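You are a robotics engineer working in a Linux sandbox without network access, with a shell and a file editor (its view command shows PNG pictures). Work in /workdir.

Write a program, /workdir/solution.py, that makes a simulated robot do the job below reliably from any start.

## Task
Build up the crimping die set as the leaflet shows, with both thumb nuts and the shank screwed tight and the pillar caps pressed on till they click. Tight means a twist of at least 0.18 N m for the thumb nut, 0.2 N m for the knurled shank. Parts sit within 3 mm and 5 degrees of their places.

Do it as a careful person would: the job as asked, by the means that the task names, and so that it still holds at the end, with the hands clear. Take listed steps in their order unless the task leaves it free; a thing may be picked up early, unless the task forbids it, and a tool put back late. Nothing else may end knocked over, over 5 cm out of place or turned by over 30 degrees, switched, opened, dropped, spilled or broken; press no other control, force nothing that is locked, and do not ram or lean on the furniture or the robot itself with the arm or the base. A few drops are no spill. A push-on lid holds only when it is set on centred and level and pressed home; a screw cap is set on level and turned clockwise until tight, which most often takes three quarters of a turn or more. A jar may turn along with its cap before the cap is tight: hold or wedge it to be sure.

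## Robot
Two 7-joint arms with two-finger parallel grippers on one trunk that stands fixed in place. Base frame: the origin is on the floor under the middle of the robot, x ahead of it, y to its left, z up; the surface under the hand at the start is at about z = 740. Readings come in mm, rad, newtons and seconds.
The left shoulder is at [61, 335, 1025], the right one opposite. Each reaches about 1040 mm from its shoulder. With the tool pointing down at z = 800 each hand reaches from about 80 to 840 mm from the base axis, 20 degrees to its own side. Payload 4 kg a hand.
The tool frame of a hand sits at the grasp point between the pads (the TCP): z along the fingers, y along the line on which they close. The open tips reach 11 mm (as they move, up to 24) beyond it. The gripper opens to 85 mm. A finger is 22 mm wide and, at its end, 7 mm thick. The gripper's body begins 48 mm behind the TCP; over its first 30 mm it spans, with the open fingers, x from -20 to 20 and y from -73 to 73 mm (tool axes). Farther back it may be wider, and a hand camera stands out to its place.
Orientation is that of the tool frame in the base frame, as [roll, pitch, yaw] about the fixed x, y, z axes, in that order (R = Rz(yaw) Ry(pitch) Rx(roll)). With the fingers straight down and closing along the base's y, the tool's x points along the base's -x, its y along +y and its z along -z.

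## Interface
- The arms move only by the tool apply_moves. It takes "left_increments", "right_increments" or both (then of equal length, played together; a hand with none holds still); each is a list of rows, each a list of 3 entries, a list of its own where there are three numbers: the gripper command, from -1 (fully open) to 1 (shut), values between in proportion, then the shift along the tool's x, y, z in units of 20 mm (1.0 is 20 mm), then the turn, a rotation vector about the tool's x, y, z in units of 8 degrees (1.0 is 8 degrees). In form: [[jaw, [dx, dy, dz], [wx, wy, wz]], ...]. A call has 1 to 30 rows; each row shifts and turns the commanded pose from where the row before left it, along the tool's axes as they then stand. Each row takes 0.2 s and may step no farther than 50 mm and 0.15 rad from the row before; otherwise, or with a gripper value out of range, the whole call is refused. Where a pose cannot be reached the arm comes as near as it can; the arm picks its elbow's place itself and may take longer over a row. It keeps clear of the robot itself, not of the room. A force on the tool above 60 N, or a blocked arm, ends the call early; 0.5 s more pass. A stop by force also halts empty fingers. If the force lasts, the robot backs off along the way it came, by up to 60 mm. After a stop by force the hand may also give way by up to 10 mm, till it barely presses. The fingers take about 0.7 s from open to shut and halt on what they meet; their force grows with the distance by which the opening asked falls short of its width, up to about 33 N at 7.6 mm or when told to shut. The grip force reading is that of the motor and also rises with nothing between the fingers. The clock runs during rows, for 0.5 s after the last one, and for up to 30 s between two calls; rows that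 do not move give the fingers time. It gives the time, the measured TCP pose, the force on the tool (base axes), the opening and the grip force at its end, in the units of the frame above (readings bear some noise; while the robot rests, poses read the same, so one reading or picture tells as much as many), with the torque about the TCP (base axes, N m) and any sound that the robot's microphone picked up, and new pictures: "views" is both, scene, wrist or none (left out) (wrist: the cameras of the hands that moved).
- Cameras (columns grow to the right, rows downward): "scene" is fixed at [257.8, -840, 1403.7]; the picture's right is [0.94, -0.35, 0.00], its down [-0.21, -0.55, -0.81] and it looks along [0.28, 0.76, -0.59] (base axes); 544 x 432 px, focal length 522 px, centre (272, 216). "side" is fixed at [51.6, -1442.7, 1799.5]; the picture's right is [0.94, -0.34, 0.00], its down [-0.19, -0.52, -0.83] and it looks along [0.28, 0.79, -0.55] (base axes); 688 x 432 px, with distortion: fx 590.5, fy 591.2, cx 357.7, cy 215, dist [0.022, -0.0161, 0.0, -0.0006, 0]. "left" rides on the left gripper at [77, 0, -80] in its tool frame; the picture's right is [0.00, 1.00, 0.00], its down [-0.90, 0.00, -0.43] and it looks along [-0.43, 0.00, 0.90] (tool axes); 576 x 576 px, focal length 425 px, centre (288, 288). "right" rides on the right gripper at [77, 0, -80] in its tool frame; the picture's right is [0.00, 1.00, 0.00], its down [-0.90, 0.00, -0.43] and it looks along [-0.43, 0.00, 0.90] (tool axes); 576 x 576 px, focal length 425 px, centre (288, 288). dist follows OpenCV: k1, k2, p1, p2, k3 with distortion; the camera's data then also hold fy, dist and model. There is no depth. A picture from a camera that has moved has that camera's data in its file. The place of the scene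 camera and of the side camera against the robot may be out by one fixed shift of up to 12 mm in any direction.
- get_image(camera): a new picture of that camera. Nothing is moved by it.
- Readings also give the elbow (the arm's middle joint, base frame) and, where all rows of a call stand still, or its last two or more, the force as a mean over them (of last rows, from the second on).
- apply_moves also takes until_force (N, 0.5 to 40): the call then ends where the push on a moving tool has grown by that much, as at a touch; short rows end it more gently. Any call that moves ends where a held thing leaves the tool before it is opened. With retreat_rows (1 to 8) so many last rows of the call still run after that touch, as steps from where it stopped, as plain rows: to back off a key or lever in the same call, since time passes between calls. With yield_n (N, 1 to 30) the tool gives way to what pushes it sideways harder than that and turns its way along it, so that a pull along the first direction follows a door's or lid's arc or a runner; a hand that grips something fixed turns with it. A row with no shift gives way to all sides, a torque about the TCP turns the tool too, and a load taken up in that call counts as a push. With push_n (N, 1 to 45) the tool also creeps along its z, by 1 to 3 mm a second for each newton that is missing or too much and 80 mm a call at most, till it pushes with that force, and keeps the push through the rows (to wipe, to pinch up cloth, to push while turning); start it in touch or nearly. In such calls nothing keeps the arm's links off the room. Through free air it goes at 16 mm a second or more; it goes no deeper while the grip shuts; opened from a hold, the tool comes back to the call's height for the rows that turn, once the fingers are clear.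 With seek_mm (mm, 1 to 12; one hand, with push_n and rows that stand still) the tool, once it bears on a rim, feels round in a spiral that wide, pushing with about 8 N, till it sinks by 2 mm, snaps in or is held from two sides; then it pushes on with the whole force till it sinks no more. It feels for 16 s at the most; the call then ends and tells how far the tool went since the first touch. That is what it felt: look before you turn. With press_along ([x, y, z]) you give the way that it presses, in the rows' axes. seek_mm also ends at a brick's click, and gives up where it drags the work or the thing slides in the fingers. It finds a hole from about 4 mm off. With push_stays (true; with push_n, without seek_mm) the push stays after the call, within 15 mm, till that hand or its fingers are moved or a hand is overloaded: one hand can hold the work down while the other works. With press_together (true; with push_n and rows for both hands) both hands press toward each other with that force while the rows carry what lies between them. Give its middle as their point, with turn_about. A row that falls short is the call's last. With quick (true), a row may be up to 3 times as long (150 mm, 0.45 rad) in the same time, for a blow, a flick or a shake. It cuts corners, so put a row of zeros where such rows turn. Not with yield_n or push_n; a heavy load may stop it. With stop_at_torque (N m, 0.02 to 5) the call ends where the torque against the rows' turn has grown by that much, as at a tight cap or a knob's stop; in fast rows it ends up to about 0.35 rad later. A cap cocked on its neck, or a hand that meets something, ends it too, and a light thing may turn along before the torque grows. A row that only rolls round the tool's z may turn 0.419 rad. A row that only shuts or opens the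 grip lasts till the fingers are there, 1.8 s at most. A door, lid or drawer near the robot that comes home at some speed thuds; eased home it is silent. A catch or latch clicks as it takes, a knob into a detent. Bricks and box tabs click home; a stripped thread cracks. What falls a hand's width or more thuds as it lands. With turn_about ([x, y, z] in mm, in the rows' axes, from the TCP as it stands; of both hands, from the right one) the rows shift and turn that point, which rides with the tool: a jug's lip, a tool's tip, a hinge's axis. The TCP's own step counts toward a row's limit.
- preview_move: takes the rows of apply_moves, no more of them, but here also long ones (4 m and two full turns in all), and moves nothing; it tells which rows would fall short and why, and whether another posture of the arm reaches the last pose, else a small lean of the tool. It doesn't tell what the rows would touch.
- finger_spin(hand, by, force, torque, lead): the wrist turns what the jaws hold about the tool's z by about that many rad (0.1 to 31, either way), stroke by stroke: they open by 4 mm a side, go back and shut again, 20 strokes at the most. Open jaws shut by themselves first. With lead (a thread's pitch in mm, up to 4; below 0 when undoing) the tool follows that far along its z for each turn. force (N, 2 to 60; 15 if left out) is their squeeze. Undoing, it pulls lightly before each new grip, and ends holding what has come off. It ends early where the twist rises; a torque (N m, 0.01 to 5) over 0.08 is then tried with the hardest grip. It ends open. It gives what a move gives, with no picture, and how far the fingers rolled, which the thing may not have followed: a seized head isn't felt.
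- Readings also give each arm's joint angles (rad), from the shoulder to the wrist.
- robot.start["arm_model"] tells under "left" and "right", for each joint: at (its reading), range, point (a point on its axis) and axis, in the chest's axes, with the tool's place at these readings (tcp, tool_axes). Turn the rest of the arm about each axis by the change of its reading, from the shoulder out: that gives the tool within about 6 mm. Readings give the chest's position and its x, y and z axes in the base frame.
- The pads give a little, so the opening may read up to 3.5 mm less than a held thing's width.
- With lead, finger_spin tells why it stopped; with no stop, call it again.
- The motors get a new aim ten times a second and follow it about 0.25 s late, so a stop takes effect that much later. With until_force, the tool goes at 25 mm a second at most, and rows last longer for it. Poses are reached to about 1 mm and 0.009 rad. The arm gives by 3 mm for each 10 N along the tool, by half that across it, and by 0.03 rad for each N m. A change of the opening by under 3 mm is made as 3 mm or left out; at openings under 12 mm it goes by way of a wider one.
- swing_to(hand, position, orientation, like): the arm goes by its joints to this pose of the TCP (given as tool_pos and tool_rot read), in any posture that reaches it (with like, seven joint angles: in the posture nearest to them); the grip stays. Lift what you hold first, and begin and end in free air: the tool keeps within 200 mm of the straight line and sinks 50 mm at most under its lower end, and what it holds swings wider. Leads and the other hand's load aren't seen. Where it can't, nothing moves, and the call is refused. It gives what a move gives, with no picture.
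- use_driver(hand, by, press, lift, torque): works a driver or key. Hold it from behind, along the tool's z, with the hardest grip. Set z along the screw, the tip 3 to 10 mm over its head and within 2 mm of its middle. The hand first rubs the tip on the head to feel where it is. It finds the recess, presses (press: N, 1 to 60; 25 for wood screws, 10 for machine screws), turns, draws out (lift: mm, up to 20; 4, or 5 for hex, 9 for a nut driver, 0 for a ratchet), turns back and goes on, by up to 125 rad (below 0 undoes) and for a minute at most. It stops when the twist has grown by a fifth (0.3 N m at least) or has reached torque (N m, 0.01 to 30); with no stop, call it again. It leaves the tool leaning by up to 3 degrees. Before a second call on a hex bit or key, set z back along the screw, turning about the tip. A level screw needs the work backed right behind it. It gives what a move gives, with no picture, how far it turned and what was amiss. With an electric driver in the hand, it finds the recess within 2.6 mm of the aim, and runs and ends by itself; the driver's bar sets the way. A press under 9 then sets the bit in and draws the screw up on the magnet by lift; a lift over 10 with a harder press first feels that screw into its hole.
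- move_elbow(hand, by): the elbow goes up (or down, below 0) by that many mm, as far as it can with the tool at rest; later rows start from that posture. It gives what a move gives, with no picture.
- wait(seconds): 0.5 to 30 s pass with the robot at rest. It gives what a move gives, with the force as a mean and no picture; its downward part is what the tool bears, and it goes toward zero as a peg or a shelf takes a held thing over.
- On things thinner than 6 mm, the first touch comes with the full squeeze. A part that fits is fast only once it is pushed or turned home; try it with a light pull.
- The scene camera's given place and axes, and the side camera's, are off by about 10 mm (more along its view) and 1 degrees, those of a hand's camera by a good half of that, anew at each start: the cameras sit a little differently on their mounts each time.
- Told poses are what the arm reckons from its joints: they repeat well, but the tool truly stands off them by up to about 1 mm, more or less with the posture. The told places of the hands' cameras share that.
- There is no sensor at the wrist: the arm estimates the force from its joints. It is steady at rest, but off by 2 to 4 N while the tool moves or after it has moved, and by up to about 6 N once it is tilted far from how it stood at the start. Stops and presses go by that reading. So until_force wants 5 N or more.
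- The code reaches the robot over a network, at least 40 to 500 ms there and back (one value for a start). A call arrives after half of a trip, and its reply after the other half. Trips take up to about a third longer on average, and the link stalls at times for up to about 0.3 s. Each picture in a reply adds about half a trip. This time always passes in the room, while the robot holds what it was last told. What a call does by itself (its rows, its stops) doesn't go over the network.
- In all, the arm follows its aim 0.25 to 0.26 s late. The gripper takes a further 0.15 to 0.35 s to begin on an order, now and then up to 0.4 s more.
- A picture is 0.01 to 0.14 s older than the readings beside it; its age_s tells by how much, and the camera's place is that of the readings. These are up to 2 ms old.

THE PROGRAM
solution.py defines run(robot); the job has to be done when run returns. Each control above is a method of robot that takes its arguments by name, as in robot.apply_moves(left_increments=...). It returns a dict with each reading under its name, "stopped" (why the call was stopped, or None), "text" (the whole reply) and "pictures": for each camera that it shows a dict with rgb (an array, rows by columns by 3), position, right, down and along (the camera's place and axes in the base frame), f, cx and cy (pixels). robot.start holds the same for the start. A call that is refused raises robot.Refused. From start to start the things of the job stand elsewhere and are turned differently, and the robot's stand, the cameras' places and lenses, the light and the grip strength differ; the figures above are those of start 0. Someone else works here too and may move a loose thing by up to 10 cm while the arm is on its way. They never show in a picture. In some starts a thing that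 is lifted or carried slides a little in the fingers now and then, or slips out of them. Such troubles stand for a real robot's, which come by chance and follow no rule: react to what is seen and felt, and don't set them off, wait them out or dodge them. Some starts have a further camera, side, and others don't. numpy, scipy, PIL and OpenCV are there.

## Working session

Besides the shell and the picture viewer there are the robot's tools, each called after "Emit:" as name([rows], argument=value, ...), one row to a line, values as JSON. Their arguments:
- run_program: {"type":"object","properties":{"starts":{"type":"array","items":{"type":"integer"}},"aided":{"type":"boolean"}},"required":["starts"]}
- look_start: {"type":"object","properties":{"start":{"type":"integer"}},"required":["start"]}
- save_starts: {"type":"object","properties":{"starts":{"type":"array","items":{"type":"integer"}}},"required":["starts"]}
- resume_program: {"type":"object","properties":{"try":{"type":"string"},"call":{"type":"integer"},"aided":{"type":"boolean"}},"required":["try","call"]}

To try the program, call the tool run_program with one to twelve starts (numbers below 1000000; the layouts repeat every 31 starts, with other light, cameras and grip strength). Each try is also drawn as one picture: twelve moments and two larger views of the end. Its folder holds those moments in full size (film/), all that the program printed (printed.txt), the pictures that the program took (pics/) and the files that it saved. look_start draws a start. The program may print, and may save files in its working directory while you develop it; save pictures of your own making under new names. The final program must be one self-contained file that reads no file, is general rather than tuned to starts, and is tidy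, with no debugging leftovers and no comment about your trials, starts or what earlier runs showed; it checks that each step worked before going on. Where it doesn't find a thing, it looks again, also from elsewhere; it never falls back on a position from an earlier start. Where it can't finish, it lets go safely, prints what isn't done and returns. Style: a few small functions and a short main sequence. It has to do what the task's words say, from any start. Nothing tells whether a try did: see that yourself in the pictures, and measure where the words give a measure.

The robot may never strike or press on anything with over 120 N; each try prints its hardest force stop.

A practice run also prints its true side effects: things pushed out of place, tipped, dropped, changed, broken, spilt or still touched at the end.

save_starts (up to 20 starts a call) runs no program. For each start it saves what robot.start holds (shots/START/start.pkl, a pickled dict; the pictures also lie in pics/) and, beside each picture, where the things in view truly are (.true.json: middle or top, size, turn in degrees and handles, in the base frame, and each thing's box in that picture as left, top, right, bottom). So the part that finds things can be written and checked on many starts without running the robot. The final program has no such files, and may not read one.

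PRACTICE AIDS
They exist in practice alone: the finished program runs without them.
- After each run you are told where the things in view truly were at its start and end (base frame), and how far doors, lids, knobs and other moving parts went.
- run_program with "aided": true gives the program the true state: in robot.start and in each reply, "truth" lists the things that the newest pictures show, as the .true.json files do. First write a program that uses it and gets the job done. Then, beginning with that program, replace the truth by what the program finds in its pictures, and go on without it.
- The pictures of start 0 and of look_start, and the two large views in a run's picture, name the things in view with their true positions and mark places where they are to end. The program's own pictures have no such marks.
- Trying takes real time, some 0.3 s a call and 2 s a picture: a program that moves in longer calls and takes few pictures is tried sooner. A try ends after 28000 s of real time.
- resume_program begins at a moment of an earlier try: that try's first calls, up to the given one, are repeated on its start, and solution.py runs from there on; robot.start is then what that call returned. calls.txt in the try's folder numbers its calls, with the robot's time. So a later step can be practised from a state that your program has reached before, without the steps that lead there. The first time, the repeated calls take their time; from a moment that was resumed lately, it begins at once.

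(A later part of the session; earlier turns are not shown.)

```bash
cd /workdir; ls; ls dev dev/src; wc -l dev/src/*.py; ls runs | tail; cat runs/016_start4/printed.txt; head -c 14000 runs/016_start4/log.txt
```

```text
__pycache__
dev
pics
runs
shots
solution.py
start0
dev:
a.txt
b.txt
cal0.json
dbg.py
f1.py
f2.py
geo.py
lib0.py
load.py
m.png
m2.png
mk.sh
mont.py
o1.py
rec.py
sol.py
src
t1.py
t2.py
t3.py
t4.py
t5.py
t6.py
tj.py
tr.py
truths.py
ts.py
x1.py
x2.py
x3.py
xh.py

dev/src:
00_head.py
10_shapes.py
20_vision.py
30_arm.py
40_calib.py
50_bench.py
60_plan.py
70_work.py
   72 dev/src/00_head.py
  198 dev/src/10_shapes.py
  212 dev/src/20_vision.py
  134 dev/src/30_arm.py
   68 dev/src/40_calib.py
  133 dev/src/50_bench.py
  141 dev/src/60_plan.py
  259 dev/src/70_work.py
 1217 total
013_start0
014_start1
014_start2
014_start3
014_start4
014_start5
014_start6
015_start2
016_start18
016_start4
[204] the left hand fell short; looking again
[988] the red pillar cap would not go into its place; looking again
[1087] The die set is built.
[25] cal right [ 3.92 -1.91  4.57 -0.19 -0.17  0.39] [616.83  49.67 740.05 -90.12]
[44] cal left [ 3.17  5.96 -6.11 -0.48  0.16  0.24] [616.72  50.04 740.01 -89.88]
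[94] close looks [427.72  91.27 755.81] 4
[96] SURVEY 51 s cap[671, -315, 749] backP[785, -282, 745] stand[721, -171, 755] punch[561, -89, 763] punch[612, -123, 763] puncP[741, -34, 763] nut[719, 107, 748] cap[461, -61, 749] spring[512, 270, 763] spring[522, 323, 763] guide[411, 235, 745] anvil[552, 214, 751] anvil[712, 325, 751] nut[730, 380, 748] shank[428, 92, 756] missing []
[97] == MOVE anvil[552, 214, 751] -> anvil[635, 72, 763] FIT left tilt 0 twist -65 -66 spare 14 cpu 0
[101] sighted [ 0.01 -0.78 -0.49] 0.83 w 43.6 0.0
[106] sighted [ 0.07 -0.46 -0.09] 0.78 w 30.0 39.6
[109] hold [ 0.21 -0.24 -0.34 -0.01 -0.6   0.01] 0.84 0.89
[112] hold [ 0.08 -0.14 -0.12 -0.03 -0.55  0.01] 0.86 0.89
[114] lowered -0.0 [ 0.18 -0.3  -0.   -0.29 -0.    0.06] [0.9, 0.5, 2.1]
[116] hold [ 0.74 -0.07 -1.19 -0.03  0.36  0.04] 0.81 0.88
[121] confirm [ 0.09  0.36 -0.04 -0.04  0.05 -0.13] 0.85
[124] == MOVE anvil[712, 325, 751] -> anvil[635, 28, 763] FIT left tilt 0 twist -77 118 spare 14 cpu 0
[128] sighted [-0.02 -1.05 -0.21] 0.86 w 43.9 0.2
[133] sighted [ 0.    1.08 -0.36] 0.73 w 30.0 39.6
[137] hold [ 0.34 -0.14 -0.55 -0.   -1.2  -0.01] 0.83 0.87
[140] hold [-0.4  -0.14  0.45 -0.02 -0.72  0.03] 0.83 0.85
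[142] lowered 0.41 [ 0.47  0.34  0.41 -0.11 -0.17 -0.01] [1.2, 1.8, 5.9]
[144] hold [ 2.64  0.07 -3.61 -0.    1.5   0.01] 0.81 0.9
[149] confirm [-0.04  0.01  1.23  0.01  0.01  0.45] 0.85
[152] == MOVE guide[411, 235, 745] -> guide[585, 50, 765] FIT left tilt 0 twist -2 -62 spare 14 cpu 0
[156] sighted [-0.38 -0.54  0.05] 0.9 w 34.0 0.0
[161] sighted [0.43 0.62 0.51] 0.91 w 20.1 39.5
[164] hold [ 0.2   0.06 -0.87 -0.    0.54  0.03] 0.91 0.94
[167] hold [ 0.31 -0.12 -0.59 -0.    0.44  0.02] 0.89 0.94
[169] lowered -0.0 [ 0.07 -0.24 -0.    0.    0.06  0.17] [0.9, 1.1, 0.7]
[171] hold [ 0.16 -0.08 -0.32  0.    0.32 -0.06] 0.92 0.93
[176] confirm [-0.04  0.52 -0.59 -0.07  0.13  0.31] 0.93
[179] == MOVE nut[730, 380, 748] -> nut[585, 90, 778] FIT left tilt 0 twist -4 10 spare 14 cpu 2
[183] sighted [-0.71  0.15 -0.  ] 0.84 w 39.3 0.0
[188] sighted [ 0.3   1.77 -0.  ] 0.72 w 24.1 40.0
[191] hold [ 0.2  -0.14 -0.34  0.    0.15 -0.  ] 0.79 0.79
[194] hold [-0.15 -0.08  0.34  0.   -0.75 -0.  ] 0.79 0.79
[196] lowered 5.2 [-0.27  0.38 11.2   0.12  0.06 -0.11] [0.4, 1.1, 2.0]
[197] sought -1.3 [ 0.17 -0.03  4.7   0.2   1.26 -1.54] None
[199] hold [ 0.17 -0.23 -1.3   0.   -1.28 -0.  ] 0.49 0.8
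[202] strokes left tilt 0 sweep 120 cpu 3
[204] PRINT the left hand fell short; looking again
[256] close looks [428.32  91.28 755.81] 4
[308] close looks [522.5  322.65 762.51] 4
[350] SURVEY 174 s cap[671, -315, 749] backP[785, -282, 745] stand[721, -170, 755] punch[561, -89, 763] punch[612, -124, 763] puncP[742, -34, 763] nut[719, 107, 748] cap[461, -61, 749] spring[512, 270, 763] shank[428, 92, 756] spring[523, 323, 763] missing ['thumb nut']
[351] strokes left tilt 0 sweep 120 cpu 3
[440] stroke 5.67 [ 0.08 -0.01 -0.13 -0.01 -0.04  0.1  -0.09  0.05  0.05 -0.11  0.02  0.43] -0.05 0.21
[455] stroke 6.0 [-0.12  0.36  0.44  0.36  0.15 -0.09  0.18  0.28  0.19  0.1  -0.27  0.38] -0.04 0.43
[458] confirm [ 0.1  -0.05  0.28  0.02  0.02  0.  ] 0.81
[461] == MOVE nut[719, 107, 748] -> nut[585, 10, 778] FIT left tilt 0 twist 4 1 spare 14 cpu 1
[465] sighted [ 0.06 -0.33  0.  ] 0.85 w 39.3 0.1
[470] sighted [ 0.34 -0.14  0.  ] 0.74 w 25.7 39.6
[473] hold [ 0.65 -0.12 -0.35  0.    0.89  0.  ] 0.66 0.8
[476] hold [ 0.51  0.02 -0.65  0.    0.94  0.  ] 0.81 0.81
[478] lowered 4.9 [-0.41 -0.14 10.9   0.17 -0.17  0.08] [1.2, 2.1, -0.2]
[479] sought -0.62 [-1.29  0.28  5.38 -0.16  1.32 -1.7 ] stopped in row 25 (left hand): it sank and bears again, or is held from two sides; the commanded pose is now the measured one
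[481] hold [-0.81 -0.06 -1.32 -0.   -0.12 -0.  ] 0.13 0.76
[484] strokes left tilt 0 sweep 120 cpu 4
[573] stroke 5.67 [ 0.05  0.04  0.    0.14  0.06  0.04 -0.09  0.12 -0.13 -0.02  0.06  0.09] -0.04 0.14
[588] stroke 6.0 [-0.25  0.2   0.36  0.24  0.55  0.3   0.2  -0.16  0.26  0.38  0.25 -0.01] -0.04 0.44
[603] stroke 6.33 [ 0.23  0.24  0.04 -0.14  0.22  0.2   0.02 -0.04  0.    0.11  0.13 -0.08] -0.04 0.26
[606] confirm [ 0.07 -0.14  0.23  0.03 -0.01  0.  ] 0.82
[609] == MOVE spring[523, 323, 763] -> spring[635, 120, 783] FIT left tilt 0 twist 31 5 spare 14 cpu 1
[613] sighted [0.21 0.04 0.  ] 0.89 w 38.9 0.1
[618] sighted [ 0.38  0.62 -0.  ] 0.84 w 24.8 40.0
[621] hold [-1.02 -0.26  1.67  0.03 -0.82 -0.  ] 0.71 0.93
[624] hold [ 1.3   0.16 -1.86  0.13  1.28  0.02] 0.74 0.92
[627] lowered -1.28 [ 0.98  0.7  -1.28  0.25 -0.02 -0.35] [-0.9, 4.4, 2.0]
[629] hold [ 1.52 -0.09 -1.83  0.06  0.32  0.  ] 0.77 0.86
[634] confirm [ 0.7   0.35 -0.16  0.19  0.03  0.01] 0.88
[637] == MOVE spring[512, 270, 763] -> spring[635, -20, 783] FIT left tilt 0 twist 7 1 spare 14 cpu 1
[641] sighted [-0.61 -0.13 -0.  ] 0.85 w 38.9 0.1
[646] sighted [0.08 0.84 0.  ] 0.87 w 24.8 39.3
[649] hold [ 0.57 -0.15 -0.3   0.1   0.15 -0.  ] 0.79 0.92
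[652] hold [ 0.55 -0.05 -0.58  0.12  0.33  0.02] 0.86 0.92
[655] lowered 0.0 [-0.49  0.18  0.    0.11  0.06  0.15] [0.3, 1.9, 4.1]
[657] hold [ 1.36 -0.04 -1.44  0.01 -0.63  0.  ] 0.85 0.88
[662] confirm [ 0.2   0.48 -0.25  0.14 -0.04  0.  ] 0.89
[665] == MOVE puncP[742, -34, 763] -> puncP[635, 50, 828] FIT left tilt 20 twist -43 -73 spare 14 cpu 0
[669] sighted [ 0.22 -0.2   0.11] 0.93 w 58.7 0.1
[674] sighted [ 0.17 -0.53  0.14] 0.86 w 43.9 39.2
[677] hold [-0.2  -0.28 -0.57  0.04  0.38  0.05] 0.72 0.92
[680] hold [-0.3  -0.14 -0.27  0.05  0.4   0.06] 0.8 0.91
[682] lowered -0.0 [ 0.58 -0.01 -0.   -0.11 -0.06 -0.19] [1.6, -2.0, 1.0]
[684] hold [-0.35 -0.12 -0.37  0.11  0.52 -0.01] 0.79 0.91
[689] confirm [-0.47  0.32  0.26  0.19 -0.25 -0.22] 0.9
[692] == MOVE punch[561, -89, 763] -> punch[635, 72, 806] FIT left tilt 0 twist -5 129 spare 14 cpu 1
[696] sighted [ 0.22 -0.1  -0.  ] 0.57 w 28.4 0.2
[701] sighted [ 0.24 -0.73  0.  ] 0.7 w 14.9 39.7
[704] hold [ 0.53  0.45 -1.21 -0.03 -1.19  0.02] 0.59 0.86
[707] hold [-0.56 -0.24  0.48 -0.07  0.3  -0.  ] 0.74 0.81
[709] lowered 1.13 [ 0.52  0.87  1.13  0.03 -0.21  0.17] [-0.2, 1.2, 5.5]
[711] hold [-0.32 -0.36  0.51 -0.04  0.18 -0.  ] 0.59 0.63
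[716] confirm [ 0.08  0.12  1.13 -0.    0.04 -0.  ] 0.87
[719] == MOVE punch[612, -124, 763] -> punch[635, 28, 806] FIT right tilt 0 twist -6 -107 spare 14 cpu 1
[723] sighted [0.09 0.48 0.  ] 0.84 w 28.7 0.1
[728] sighted [0.45 0.   0.  ] 0.87 w 14.9 39.8
[731] hold [-0.77 -0.21  0.68 -0.04 -0.58  0.  ] 0.82 0.9
[734] hold [-0.63 -0.04  1.41 -0.07 -0.63  0.01] 0.8 0.87
[736] lowered -0.2 [ 0.67  0.12 -0.2   0.   -0.17 -0.03] [1.8, 1.1, 2.6]
[738] hold [ 1.24 -0.1  -0.47 -0.01 -5.68 -0.  ] 0.62 0.7
[743] confirm [-0.01  0.06  0.3  -0.01 -0.01 -0.  ] 0.86
[746] == MOVE backP[785, -282, 745] -> backP[635, 50, 834] FIT right tilt 10 twist 35 60 spare 14 cpu 0
[750] sighted [-0.22  0.41 -0.2 ] 0.86 w 43.6 0.1
[755] sighted [ 0.55  1.37 -0.16] 0.89 w 30.0 39.9
[758] hold [ 0.59 -0.28 -0.58  0.02  0.52 -0.06] 0.75 0.95
[761] hold [-0.22 -0.04 -0.19  0.02 -0.08 -0.04] 0.86 0.94
[763] lowered 0.43 [0.01 0.74 0.43 0.1  0.35 0.1 ] [-0.7, 1.9, 3.9]
[765] hold [-0.39 -0.17 -0.44 -0.    0.05  0.02] 0.68 0.94
[770] confirm [ 0.51  0.5   0.76 -0.04  0.37 -0.15] 0.93
[773] == MOVE shank[428, 92, 756] -> shank[635, 50, 855] FIT left tilt 0 twist 3 -4 spare 14 cpu 2
[777] sighted [-0.03 -0.38 -0.  ] 0.69 w 40.3 0.3
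[782] sighted [ 0.46  1.29 -0.  ] 0.64 w 26.7 39.3
[785] hold [ 2.81  0.34 -3.02 -0.   -5.22  0.  ] 0.73 0.79
[788] hold [ 1.05  0.36 -1.32 -0.   -2.22 -0.  ] 0.72 0.82
[790] lowered -0.2 [ 0.12 -0.73  7.3   0.    0.06  0.47] [0.8, 1.1, 2.5]
[792] hold [ 2.93  0.26 -3.73  0.01 -6.12 -0.  ] 0.74 0.83
[795] strokes left tilt 0 sweep 180 cpu 3
[860] stroke 5.5 [ 0.09 -0.01  0.1  -0.02  0.02 -0.02  0.11  0.01 -0.05 -0.08 -0.05  0.23] 0.02 0.11
[875] stroke 6.0 [0.22 0.18 0.28 0.35 0.28 0.13 0.43 0.23 0.24 0.3  0.31 0.34] 0.01 0.35
[890] stroke 6.5 [0.26 0.17 0.3  0.22 0.22 0.57 0.25 0.28 0.28 0.13 0.11 0.28] 0.01 0.35
[893] confirm [ 0.07 -0.    0.16  0.01 -0.1   0.  ] 0.74
[896] == MOVE cap[461, -61, 749] -> cap[635, 120, 832] FIT left tilt 0 twist -1 -70 spare 14 cpu 1
[900] sighted [ 0.44 -0.57  0.  ] 0.83 w 35.6 0.0
[905] sighted [-0.33 -0.15 -0.  ] 0.6 w 21.4 39.7
[908] hold [-3.13  0.19  4.23 -0.   -0.47  0.  ] 0.6 0.82
[911] hold [ 0.73  0.03 -0.43 -0.   -0.47  0.  ] 0.74 0.85
[913] lowered 1.84 [ 2.61  0.43  3.04  0.   -0.18  0.16] [0.7, 2.8, 0.3]
[915] hold [-0.41 -0.04  0.75 -0.    0.04 -0.  ] 0.73 0.73
[923] press 20 [ 0.64  0.53 -1.17  0.09  0.11  0.16] stopped in row 10 (left hand): the force on the tool changed by as much as was asked; the commanded pose now lies on the row's line, as far along as the tool got 
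[924] press 30 [ 0.62  0.44 -1.17 -0.03  0.29  0.1 ] stopped in row 10 (left hand): the force on the tool changed by as much as was asked; the commanded pose now lies on the row's line, as far along as the tool got 
[925] press 40 [ 0.22  0.13  0.03 -0.03  0.29  0.1 ] stopped in row 13 (left hand): the force on the tool changed by as much as was asked; the commanded pose now lies on the row's line, as far along as the tool got snap
[930] confirm [ 0.67 -0.24 -0.06 -0.01  0.01 -0.  ] 0.71
[933] == MOVE cap[671, -315, 749] -> cap[635, -20, 832] FIT right tilt 0 twist -1 62 spare 14 cpu 1
[937] sighted [-0.42 -0.2  -0.  ] 0.76 w 34.6 0.1
[942] sighted [-0.63  0.36 -0.  ] 0.48 w 22.1 39.9
[945] hold [-3.77  0.07  4.2  -0.    1.3  -0.  ] 0.43 0.75
[948] hold [-0.24  0.07 -0.17  0.    0.93 -0.  ] 0.73 0.78
[950] lowered 6.4 [-0.    0.13  7.6  -0.24 -0.13  0.05] [2.1, 1.6, 0.3]
[951] sought -3.66 [ 3.56  0.55 -2.46  0.46 -0.77 -0.16] stopped in row 13 (right hand): it sank and bears again, or is held from two sides; the commanded pose is now the measured one
[953] hold [-0.22 -0.12 -0.73  0.01  0.38 -0.  ] 0.47 0.71
[956] hold [ 0.23  0.16  0.16  0.   -0.03 -0.  ] 0.64 0.76
[959] hold [ 0.28 -0.2   0.16  0.    0.1  -0.  ] 0.6 0.77
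[961] lowered 6.43 [ 0.73  0.4   7.63 -0.13 -0.1  -0.17] [1.7, -0.8, 0.2]
[962] sought -2.76 [ 3.8   0.62 -1.56  0.17 -0.22  0.24] stopped in row 14 (right hand): it sank and bears again, or is held from two sides; the commanded pose is now the measured one
[964] hold [-0.25 -0.08  1.    0.01 -0.39 -0.  ] 0.57 0.73
[967] hold [ 0.02  0.22  0.44 -0.   -0.16  0.  ] 0.62 0.75
[970] hold [ 0.09  0.06  0.53  0.   -0.11 -0.  ] 0.56 0.75
[972] lowered 7.04 [-0.13  0.28  8.24  0.17 -0.22  0.22] [0.8, -1.1, 2.2]
[973] sought -2.77 [ 3.65  0.43 -1.57  1.08  0.01  0.13] stopped in row 21 (right hand): it sank and bears again, or is held from two sides; the commanded pose is now the measured one
[975] hold [ 0.72  0.13 -0.52 -0.   -0.97  0.  ] 0.69 0.72
[979] hold [-0.64  0.06  1.44  0.    1.01 -0.  ] 0.53 0.75
[986] sighted [-3.7   0.39  0.  ] 0.71 w 30.0 0.1
[988] PRINT the red pillar cap would not go into its place; looking again
[1028] SURVEY 9 s cap[675, -315, 749] stand[721, -171, 755] missing []
[1029] == MOVE cap[675, -315, 749] -> cap[635, -20, 832] FIT right tilt 0 twist -1 62 spare 14 cpu 1
[1033] sighted [-0.29 -0.11  0.  ] 0.77 w 35.6 0.1
[1038] sighted [-0.32 -0.63  0.  ] 0.51 w 22.1 39.9
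[1041] hold [-3.65 -0.17  3.82  0.01  1.57 -0.  ] 0.47 0.79
[1044] hold [-0.82 -0.15  0.33  0.    1.35 -0.  ] 0.71 0.82
[1046] lowered 6.67 [-0.94  0.02  7.87 -0.06  0.08  0.32] [1.1, 1.6, -0.8]
[1047] sought -3.43 [ 3.33  0.58 -2.23  0.87  0.14 -0.06] stopped in row 22 (right hand): it sank and bears again, or is held from two sides; the commanded pose is now the measured one
[1049] hold [-0.06 -0.12 -0.48  0.01 -0.27 -0.  ] 0.65 0.74
[1052] hold [ 0.35 -0.07 -0.69  0.   -0.96 -0.  ] 0.7 0.78
[1055] hold [-0.49 -0.28 -0.16  0.01 -0.82  0.  ] 0.49 0.76
[1057] lowered 6.54 [-0.69 -0.06  7.74  0.16  0.07  0.  ] [1.3, 1.1, 1.4]
[1058] sought -3.27 [ 3.54  0.43 -2.07  0.74  0.18  0.01] stopped in row 20 (right hand): it sank and bears again, or is held from two sides; the commanded pose is now the measured one
[1060] hold [ 0.69  0.02 -0.58  0.   -1.05  0.  ] 0.71 0.74
[1063] hold [ 0.7   0.2  -0.44 -0.   -1.02  0.  ] 0.73 0.78
[1066] hold [ 0.69 -0.08 -0.51  0.01 -1.31 -0.  ] 0.73 0.75
[1068] lowered 5.14 [ 0.27  0.23  6.34  0.16  0.07 -0.15] [0.7, 0.4, 0.3]
[1069] sought -2.89 [ 2.97  0.6  -1.69  0.1  -0.79 -0.27] stopped in row 13 (right hand): it sank and bears again, or is held from two sides; the commanded pose is now the measured one
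[1071] hold [ 0.89 -0.04 -0.23  0.01 -5.91 -0.  ] 0.53 0.74
[1079] press 20 [ 0.52  0.19 -0.87 -0.09  0.23  0.09] stopped in row 10 (right hand): the force on the tool changed by as much as was asked; the commanded pose now lies on the row's line, as far along as the tool got 
[1080] press 30 [ 0.35  0.09  0.03  0.09 -0.11  0.09] stopped in row 11 (right hand): the force on the tool changed by as much as was asked; the commanded pose now lies on the row's line, as far along as the tool got snap
[1085] confirm [ 0.4   0.14  0.11  0.    0.   -0.  ] 0.77
[1087] PRINT The die set is built.
```

```bash
cd /workdir/dev; cat src/00_head.py src/10_shapes.py src/20_vision.py
```

```text
"""Build up the crimping die set as its leaflet shows.

The hand cameras are calibrated on the die shoe, and things are located by fitting
the edges of their known shapes to the pictures. Lengths are in mm, angles in degrees,
and a pose is a 4 x 4 matrix in the base frame unless its name says otherwise.
"""
import itertools
from dataclasses import dataclass, field
from functools import cached_property, lru_cache

import cv2
import numpy as np
from numpy.linalg import inv, norm
from scipy.optimize import least_squares
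from scipy.spatial.transform import Rotation


# ---------------------------------------------------------------- poses

def frame(position, rotation):
    pose = np.eye(4)
    pose[:3, :3], pose[:3, 3] = rotation.as_matrix(), position
    return pose


def shift(x=0.0, y=0.0, z=0.0):
    pose = np.eye(4)
    pose[:3, 3] = x, y, z
    return pose


def turn(axis, degrees):
    i, j = {"x": (1, 2), "y": (2, 0), "z": (0, 1)}[axis]
    pose = np.eye(4)
    pose[i, i] = pose[j, j] = np.cos(np.radians(degrees))
    pose[j, i] = np.sin(np.radians(degrees))
    pose[i, j] = -pose[j, i]
    return pose


def nudge(step):
    """The pose for a shift and a rotation vector, six numbers in all."""
    return frame(step[:3], Rotation.from_rotvec(step[3:], degrees=True))


def offset(start, end):
    """The nudge, in the axes of start, that leads from start to end."""
    change = inv(start) @ end
    return np.r_[change[:3, 3], Rotation.from_matrix(change[:3, :3]).as_rotvec(degrees=True)]


def placed(pose, points):
    return points @ pose[:3, :3].T + pose[:3, 3]


def moved_to(pose, position):
    return shift(*(position - pose[:3, 3])) @ pose


def unit(vectors):
    return vectors / (norm(vectors, axis=-1, keepdims=True) + 1e-12)


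def heading(pose):
    return np.degrees(np.arctan2(pose[1, 0], pose[0, 0]))


def lean(pose):
    """The angle between a pose's z axis and the vertical."""
    return np.degrees(np.arccos(np.clip(pose[2, 2], -1, 1)))


# ---------------------------------------------------------------- shapes

def line(start, end):
    """Points along an edge, each followed by the edge's direction."""
    start, span = np.array(start, float), np.subtract(end, start)
    count = int(np.clip(norm(span) / 1.5, 2, 60))
    steps = (np.arange(count)[:, None] + 0.5) / count
    return np.c_[start + steps * span, np.tile(unit(span), (count, 1))]


def circle(x, y, radius, z):
    angle = np.linspace(0, 2 * np.pi, max(20, int(4 * radius)), endpoint=False)
    cos, sin = np.cos(angle), np.sin(angle)
    return np.c_[x + radius * cos, y + radius * sin, z + 0 * cos, -sin, cos, 0 * cos]


def corners(x, y, length, width):
    return [(x + a * length / 2, y + b * width / 2) for a, b in ((-1, -1), (1, -1), (1, 1), (-1, 1))]


def rectangle(x, y, length, width, z):
    ends = corners(x, y, length, width)
    return np.vstack([line((*ends[i - 1], z), (*ends[i], z)) for i in range(4)])


def pair(x, *rest):
    return [(-x, *rest), (x, *rest)]


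class Shape:
    """A body of boxes (x, y, length, width, bottom, top) and upright rods (x, y, radius, bottom,
    top, bevel), with the rims of holes (x, y, radius, z) and pockets (x, y, length, width, z)."""

    def __init__(self, boxes=(), rods=(), holes=(), pockets=()):
        self.rods = rods
        self.boxes = [(np.array([x, y, (low + high) / 2]), np.array([length, width, high - low]) / 2)
                      for x, y, length, width, low, high in boxes]
        solids = [np.vstack([rectangle(*plan, low), rectangle(*plan, high)]
                            + [line((*c, low), (*c, high)) for c in corners(*plan)])
                  for *plan, low, high in boxes]
        solids += [np.vstack([circle(x, y, radius, low), circle(x, y, radius - bevel, high)])
                   for x, y, radius, low, high, bevel in rods]
        self.rims = np.vstack(solids + [circle(*h) for h in holes] + [rectangle(*p) for p in pockets])
        self.solids = [solid[:, :3] for solid in solids]
        self.points = np.vstack(self.solids)[::2]
        self.middle = (self.points.min(0) + self.points.max(0)) / 2
        self.radius = norm(self.points - self.middle, axis=1).max()

    def edges(self, eye):
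        """The points and directions of the edges and outlines that show from eye."""
        rows = [self.rims]
        for x, y, radius, low, high, bevel in self.rods:
            towards = np.arctan2(eye[1] - y, eye[0] - x)
            spread = np.arccos(radius / max(radius, np.hypot(eye[0] - x, eye[1] - y)))
            for angle in (towards - spread, towards + spread):
                side = x + radius * np.cos(angle), y + radius * np.sin(angle)
                rows.append(line((*side, low), (*side, high - 1.5 * bevel)))
        rows = np.vstack(rows)
        rows = rows[~self.hides(rows[:, :3], eye, -0.15)]
        return rows[:, :3], rows[:, 3:]

    def hides(self, points, eye, margin):
        """Which points the body, grown by margin, hides from eye."""
        ray = eye - points + 1e-7
        spans = []
        for middle, half in self.boxes:
            a, b = (middle - half - margin - points) / ray, (middle + half + margin - points) / ray
            spans.append((np.minimum(a, b).max(1), np.maximum(a, b).min(1)))
        for x, y, radius, low, high, _ in self.rods:
            away, run = points[:, :2] - (x, y), (ray[:, :2] ** 2).sum(1)
            nearest = -(away * ray[:, :2]).sum(1) / run
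            half = np.sqrt(np.maximum(nearest ** 2 - ((away ** 2).sum(1) - (radius + margin) ** 2) / run, 0))
            a, b = (low - margin - points[:, 2]) / ray[:, 2], (high + margin - points[:, 2]) / ray[:, 2]
            spans.append((np.maximum(nearest - half, np.minimum(a, b)), np.minimum(nearest + half, np.maximum(a, b))))
        return np.any([np.maximum(enter, 0) < np.minimum(leave, 1) for enter, leave in spans], axis=0)

    def distance(self, points):
        """How near the nearest of the points comes to the body; below 0 inside."""
        outside = [np.abs(points - middle) - half for middle, half in self.boxes]
        outside += [np.c_[norm(points[:, :2] - (x, y), axis=1) - radius,
                          np.abs(points[:, 2] - (low + high) / 2) - (high - low) / 2]
                    for x, y, radius, low, high, _ in self.rods]
        return min((norm(np.maximum(o, 0), axis=1) + np.minimum(o.max(1), 0)).min() for o in outside)


def tip_reach(opening):
    """How far the finger tips stand beyond the TCP; they swing on links 57.5 mm long."""
    return np.sqrt(57.5 ** 2 - (opening / 2 - 5.7) ** 2) - 33.2


@lru_cache(maxsize=None)
def hand_shape(opening, whole=True):
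    """The fingers in the tool frame, and with whole also the body, the camera and the wrist."""
    tip, half = tip_reach(opening), opening / 2
    links = [(22, half, half + 7.5, tip - 38, tip), (16, half + 7, half + 14, tip - 38, tip - 5),
             (28, half + 1, half + 35, tip - 58, tip - 37), (39, half - 2, half / 2 + 54, tip - 76, tip - 56)]
    boxes = [(0, side * (inner + outer) / 2, across, outer - inner, back, front)
             for across, inner, outer, back, front in links for side in (-1, 1)]
    if whole:
        boxes += [(0, 0, 40, 146, -95, -48), (82, 0, 42, 34, -118, -75), (-49, 0, 24, 44, -125, -78),
                  (60, 0, 56, 108, -168, -138), (0, 0, 84, 84, -330, -92)]
    return Shape(boxes)


# ---------------------------------------------------------------- the things of the job

UPRIGHT, LYING, OVERTURNED = np.eye(4), turn("y", 90), turn("y", 180)


@dataclass(eq=False)
class Kind:
    name: str
    shape: Shape                # standing on z = 0, the right way up
    paint: str
    count: int = 1
    round: bool = False
    tumbles: tuple = ()         # the other ways in which it can come to rest


SHOE = Kind("die shoe", Shape(
    [(0, 0, 189.5, 99.7, 0, 19.8)] + pair(105.8, 0, 22, 23.5, 0, 7),
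    pair(70, 18, 6, 19.8, 95, 2) + pair(40, -32, 2.9, 19.8, 42, 1),
    pockets=pair(22, 17.9, 21.4, 31.5, 19.8)), "grey")
BOARD = Kind("leaflet", Shape([(149, 0, 298, 420, -3, 0)]), "grey")
FOOT = Kind("foot of the leaflet", Shape([(97, 0, 194, 420, 0, 2)]), "grey")
STAND = Kind("wooden stand", Shape([(0, 0, 89.6, 35.8, 0, 30)], holes=pair(24, 0, 4.8, 30)), "yellow")
ANVIL = Kind("grooved anvil", Shape([(0, 0, 19.6, 29.5, 0, 18)] + pair(6.8, 0, 3.8, 27.7, 18, 22.5)), "grey", 2,
             tumbles=(LYING, LYING @ turn("z", 90), OVERTURNED))
GUIDE = Kind("brass strip guide", Shape([(0, 0, 109.7, 19.8, 0, 9.9)], holes=pair(40, 0, 3.6, 9.9) + pair(40, 0, 3.6, 0)),
             "yellow", tumbles=(turn("x", 90),))
NUT = Kind("thumb nut", Shape(rods=[(0, 0, 12.6, 5, 15, 0.2), (0, 0, 7.4, 0, 5, 0)], holes=[(0, 0, 3.7, 15), (0, 0, 3.7, 0)]),
           "grey", 2, True, (LYING, OVERTURNED))
SPRING = Kind("blue die spring", Shape(rods=[(0, 0, 12.25, 0, 45, 0)], holes=[(0, 0, 6.8, 45), (0, 0, 6.8, 0)]),
              "blue", 2, True, (LYING,))
PLATE = Kind("punch plate", Shape(
    [(0, 0, 175.8, 44, 0, 14)], [(0, 0, 3.9, 14, 46, 0.7)] + pair(42, 0, 2.8, 14, 32, 0.7),
    [hole for z in (0, 14) for hole in pair(70, 0, 6.3, z) + pair(22, 0, 4.3, z)]), "grey", tumbles=(turn("x", 90), turn("x", 119.5)))
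PUNCH = Kind("curling punch", Shape(rods=[(0, 0, 7.4, 36, 46, 0.4), (0, 0, 3.9, 0, 36, 0)]), "grey", 2, True,
             (turn("y", 84.5),))
BACKING = Kind("backing plate", Shape(
    [(0, 0, 99.8, 29.6, 0, 9.8)], holes=[hole for z in (0, 9.8) for hole in pair(42, 0, 3.6, z) + [(0, 0, 4.9, z)]]), "grey",
    tumbles=(turn("x", 90),))
SHANK = Kind("knurled shank", Shape(rods=[(0, 0, 13.1, 0, 31.6, 0.6)], holes=[(0, 0, 4.6, 0)]), "grey", 1, True, (LYING, OVERTURNED))
CAP = Kind("red pillar cap", Shape(rods=[(0, 0, 11, 0, 17.7, 0.3)], holes=[(0, 0, 6.5, 0)]), "red", 2, True, (LYING, OVERTURNED))
PARTS = (ANVIL, GUIDE, NUT, SPRING, PLATE, PUNCH, BACKING, SHANK, CAP)


@dataclass(eq=False)
class Thing:
    kind: Kind
    pose: np.ndarray

    @property
    def shape(self):
        return self.kind.shape

    @property
    def middle(self):
        return placed(self.pose, self.shape.middle)

    @property
    def points(self):
        return placed(self.pose, self.shape.points)

    @property
    def bottom(self):
        return self.points[:, 2].min()

    def distance(self, points):
        return self.shape.distance(placed(inv(self.pose), points))

    def gap(self, other):
        """The room between two things; a lower bound where they are far apart."""
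        apart = norm(self.middle - other.middle) - self.shape.radius - other.shape.radius
        if apart > 30:
            return apart
        return min(self.distance(other.points), other.distance(self.points))

    def hides(self, points, eye, margin):
        back = inv(self.pose)
        return self.shape.hides(placed(back, points), placed(back, eye), margin)

    def twins(self):
        """The thing in each of the poses in which it looks the same."""
        return [Thing(self.kind, self.pose @ turn("z", a)) for a in range(0, 360, 15 if self.kind.round else 180)]


def hand(tool, opening, whole=True):
    return Thing(Kind("hand", hand_shape(round(opening), whole), "grey"), tool)


def resting(kind, attitude, x, y, floor):
    """A thing turned to attitude, with its middle over (x, y) and its lowest point at floor."""
    middle = placed(attitude, kind.shape.middle)
    lowest = placed(attitude, kind.shape.points)[:, 2].min()
    return Thing(kind, shift(x - middle[0], y - middle[1], floor - lowest) @ attitude)


# ---------------------------------------------------------------- seeing

ON_TABLE = np.array([30, 30, 0.01, 0.01, 0.01, 20])     # how freely a fit may shift and turn a thing


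class View:
    """A picture from a hand camera, and where the hand was."""

    def __init__(self, arm, picture):
        axes = np.c_[picture["right"], picture["down"], picture["along"]]
        self.told = frame(picture["position"], Rotation.from_matrix(axes))
        self.arm, self.tool, self.rgb = arm, arm.pose, picture["rgb"]
        self.fingers = hand(arm.pose, arm.opening, whole=False)
        self.focal, self.centre = picture["f"], np.array([picture["cx"], picture["cy"]]) - 0.5

    @property
    def camera(self):
        return self.told @ self.arm.mount_error

    @property
    def eye(self):
        return self.camera[:3, 3]

    @cached_property
    def image(self):
        """The picture, smoothed, and balanced so that the green mat has its usual colour."""
        image = cv2.GaussianBlur(self.rgb.astype(np.float32), (0, 0), 0.8)
        some = image[::4, ::4].reshape(-1, 3)
        mat = some[(some[:, 1] > 2 * some[:, 0]) & (some[:, 1] > 1.1 * some[:, 2])]
        return image * np.float32(115 / np.median(mat[:, 1]) if len(mat) else 1)

    @cached_property
    def paints(self):
        red, green, blue = np.moveaxis(self.image + 4, 2, 0)
        masks = {"mat": (green > 1.65 * red) & (green > blue), "red": red > 1.8 * green,
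                 "blue": (blue > 1.2 * green) & (blue > 1.5 * red)}
        masks["yellow"] = (red > 1.4 * blue) & ~masks["red"] & ~masks["mat"]
        masks["grey"] = ~np.any(list(masks.values()), axis=0)
        return masks

    @cached_property
    def edge_maps(self):
        """For eight directions, how near each pixel is to an edge across that direction."""
        dx, dy = (cv2.Sobel(self.image, -1, i, 1 - i, scale=1 / 8) for i in (1, 0))
        slopes = np.array([norm(dx * float(np.cos(a)) + dy * float(np.sin(a)), axis=2)
                           for a in np.arange(8) * np.pi / 8])
        steepest = slopes.max(0) + 1e-3
        maps = (slopes / steepest) ** 6 * np.clip((steepest - 3) / 12, 0, 1)
        return np.array([cv2.GaussianBlur(m, (0, 0), 1.2) for m in maps], np.float16)

    def project(self, points):
        local = placed(inv(self.camera), points)
        return self.centre + self.focal * local[..., :2] / np.maximum(local[..., 2:], 1)

    def point_at(self, pixel, height):
        ray = self.camera[:3, :3] @ np.r_[(pixel - self.centre) / self.focal, 1]
        return self.eye + ray * (height - self.eye[2]) / min(ray[2], -1e-3)

    def shows(self, points, others=()):
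        """Which points lie in the picture, hidden neither by the fingers nor by the others."""
        seen = (np.abs(self.project(points) - self.centre) < self.centre - 4).all(1)
        if seen.any():
            eye, middle = self.eye, points.mean(0)
            spread, ray = norm(points - middle, axis=1).max(), unit(middle - eye)
            seen &= ~self.fingers.hides(points, eye, 0.8)
            for other in others:
                if norm(np.cross(other.middle - eye, ray)) < other.shape.radius + spread:
                    seen &= ~other.hides(points, eye, -0.4)
        return seen

    def edges(self, thing, others=()):
        """A thing's visible edge points, their pixels, and the edges' normals in the picture."""
        points, along = thing.shape.edges(placed(inv(thing.pose), self.eye))
        points, ahead = placed(thing.pose, points), placed(thing.pose, points + 0.1 * along)
        seen = self.shows(points, others)
        pixels = self.project(points[seen])
        return points[seen], pixels, unit(self.project(ahead[seen]) - pixels)[:, ::-1] * (-1, 1)

    def cover(self, things, grow=0):
        """The pixels that the things cover, and those within grow pixels of them."""
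        mask = np.zeros(self.rgb.shape[:2], np.uint8)
        for thing in things:
            for solid in thing.shape.solids:
                pixels = np.clip(self.project(placed(thing.pose, solid)), -5000, 5000)
                cv2.fillConvexPoly(mask, cv2.convexHull(np.round(pixels).astype(np.int32)), 1)
        return cv2.dilate(mask, np.ones((2 * grow + 1,) * 2, np.uint8)) > 0

    def nearest_edges(self, pixels, normals, reach):
        """How far along each normal the picture has an edge, and how clear (0 to 1) it is."""
        steps = np.arange(-reach - 1, reach + 1.1, 0.5)
        grid = pixels[:, None] + steps[:, None] * normals[:, None]
        beside = normals[:, None, ::-1] * (-1, 1)
        profile = np.mean([cv2.remap(self.image, np.float32(grid + k * beside), None, cv2.INTER_CUBIC,
                                     borderMode=cv2.BORDER_REPLICATE) for k in (-1, 0, 1)], axis=0)
        slope = norm(profile[:, 2:] - profile[:, :-2], axis=2)
        before, here, after, steps = slope[:, :-2], slope[:, 1:-1], slope[:, 2:], steps[2:-2]
        merit = ((here > before) & (here >= after)) * np.sqrt(here) * np.exp(-(steps / reach) ** 2)
        best = np.arange(len(pixels)), merit.argmax(1)
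        bend = np.minimum(before[best] - 2 * here[best] + after[best], -1e-6)
        fine = np.clip(0.25 * (before[best] - after[best]) / bend, -0.5, 0.5)
        return steps[best[1]] + fine, np.clip((here[best] - 2.5) / 10, 0, 1) * (merit[best] > 0)


def edge_misses(thing, view, others, reach):
    """For each visible edge point: the point, how its pixel moves across the edge as the point
    moves, by how many pixels it misses the picture's edge, and how clear that edge is."""
    points, pixels, normals = view.edges(thing, others)
    if not len(points):
        return np.zeros((0, 8))
    local = placed(inv(view.camera), points)
    slopes = np.c_[normals, -(normals * local[:, :2]).sum(1) / local[:, 2]] * view.focal / local[:, 2:]
    return np.column_stack([points, slopes @ view.camera[:3, :3].T, *view.nearest_edges(pixels, normals, reach)])


def levers(misses, pivot):
    """How the edge points' pixels answer to a nudge about pivot."""
    slopes = misses[:, 3:6] @ pivot[:3, :3]
    return np.c_[slopes, np.radians(np.cross(placed(inv(pivot), misses[:, :3]), slopes))]


def robust_step(lever, misses, reach, so_far, freedom):
    """The least-squares step that brings the edges home, paying little heed to stray ones."""
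    step, stiffness = np.zeros(len(freedom)), 4 / np.square(freedom)
    for scale in reach * np.array([1, 0.6, 0.4, 0.3, 0.3]):
        weight = misses[:, 7] ** 2 / (1 + ((misses[:, 6] - lever @ step) / scale) ** 2) ** 2
        step = np.linalg.solve(lever.T @ (lever * weight[:, None]) + np.diag(stiffness),
                               lever.T @ (weight * misses[:, 6]) - stiffness * so_far)
    return step


def fit(thing, views, others=(), freedom=ON_TABLE, axes=UPRIGHT, reaches=(6, 4, 2.5, 2)):
    """The thing, shifted and turned along axes until its edges lie on those of the pictures."""
    so_far = np.zeros(6)
    for reach in reaches:
        pivot = moved_to(axes, thing.middle)
        misses = np.vstack([edge_misses(thing, view, others, reach) for view in views])
        step = robust_step(levers(misses, pivot), misses, reach, so_far, freedom)
        so_far += step
        thing = Thing(thing.kind, pivot @ nudge(step) @ inv(pivot) @ thing.pose)
    return thing


def edge_matches(thing, views, others):
    """How well (0 to 1) the pictures bear out each visible edge point."""
    matches = []
    for view in views:
        slack = max(0.9, 0.45 * view.focal / norm(thing.middle - view.eye))
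        misses = edge_misses(thing, view, others, 2 * slack)
        matches.extend(np.sqrt(misses[:, 7]) * np.exp(-0.5 * (misses[:, 6] / slack) ** 2))
    return np.array(matches)


def support(thing, views, others=()):
    """The share of a thing's visible edges that the pictures bear out."""
    matches = edge_matches(thing, views, others)
    return matches.sum() / max(len(matches), 40)


def evidence(thing, views, others=()):
    """The edge points that the pictures bear out, less those that they do not."""
    return (edge_matches(thing, views, others) - 0.45).sum()


def likeness(thing, views, others=()):
    """How well (0 to 1) a thing's edges, colour and surroundings agree with the pictures."""
    counts = np.zeros(4)
    for view in views:
        free = ~view.cover([view.fingers, *others], 2)
        painted = view.paints[thing.kind.paint]
        inside, around = view.cover([thing]) & free, view.cover([thing], 5) & ~view.cover([thing], 2) & free
        counts += [np.count_nonzero(m) for m in (inside & painted, inside, around & painted, around)]
    filled, spilt = counts[0] / (counts[1] + 1), counts[2] / (counts[3] + 1)
    return support(thing, views, others) * min(1, filled / 0.3) * (1 - spilt)


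def patches(view, known, floor):
    """The paint and the pixels of each patch on the mat that no known thing accounts for."""
    free = ~view.cover([view.fingers], 12) & ~view.cover(known, 3)
    for paint in ("red", "blue", "yellow", "grey"):
        mask = cv2.morphologyEx(np.uint8(view.paints[paint] & free), cv2.MORPH_OPEN, np.ones((3, 3), np.uint8))
        count, labels, stats, middles = cv2.connectedComponentsWithStats(mask)
        for i in range(1, count):
            spot = view.point_at(middles[i], floor + 15)
            area = stats[i, cv2.CC_STAT_AREA] * (norm(spot - view.eye) / view.focal) ** 2
            if area > 40 and 230 < spot[0] < 1020 and abs(spot[1]) < 750:
                yield paint, np.argwhere(labels == i)[:, ::-1], area


def best_overlay(kind, attitude, view, pixels, floor, yaws=None):
    """The resting thing whose edges best overlay the picture's, with its middle near the pixels."""
    low, high = pixels.min(0), pixels.max(0)
    height = resting(kind, attitude, 0, 0, floor).middle[2]
    middle = (low + high) / 2
    spot = view.point_at(middle, height)
    size = kind.shape.radius * view.focal / norm(spot - view.eye)
    span = np.clip((high - low) / 2 - 0.25 * size, 0, 90) + min(0.6 * size, 20)
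    shifts = np.stack(np.meshgrid(*(np.arange(-int(s), s, 2) for s in span)), -1).reshape(-1, 2).astype(int)
    plain = kind.round and abs(attitude[2, 2]) > 0.99
    best = -1, 0, middle
    for yaw in yaws or range(0, 360, 360 if plain else int(np.clip(300 / kind.shape.radius, 3, 12))):
        _, at, normals = view.edges(resting(kind, turn("z", yaw) @ attitude, *spot[:2], floor))
        if len(at) < 30:
            continue
        some = slice(None, None, len(at) // 100 + 1)
        way = np.round(np.arctan2(normals[some, 1], normals[some, 0]) * 8 / np.pi).astype(int) % 8
        at = np.clip(np.round(at[some]).astype(int) + shifts[:, None], 0, np.array(view.rgb.shape[1::-1]) - 1)
        scores = view.edge_maps[way, at[..., 1], at[..., 0]].mean(1, dtype=np.float32)
        if scores.max() > best[0]:
            best = scores.max(), yaw, middle + shifts[scores.argmax()]
    return resting(kind, turn("z", best[1]) @ attitude, *view.point_at(best[2], height)[:2], floor)
```

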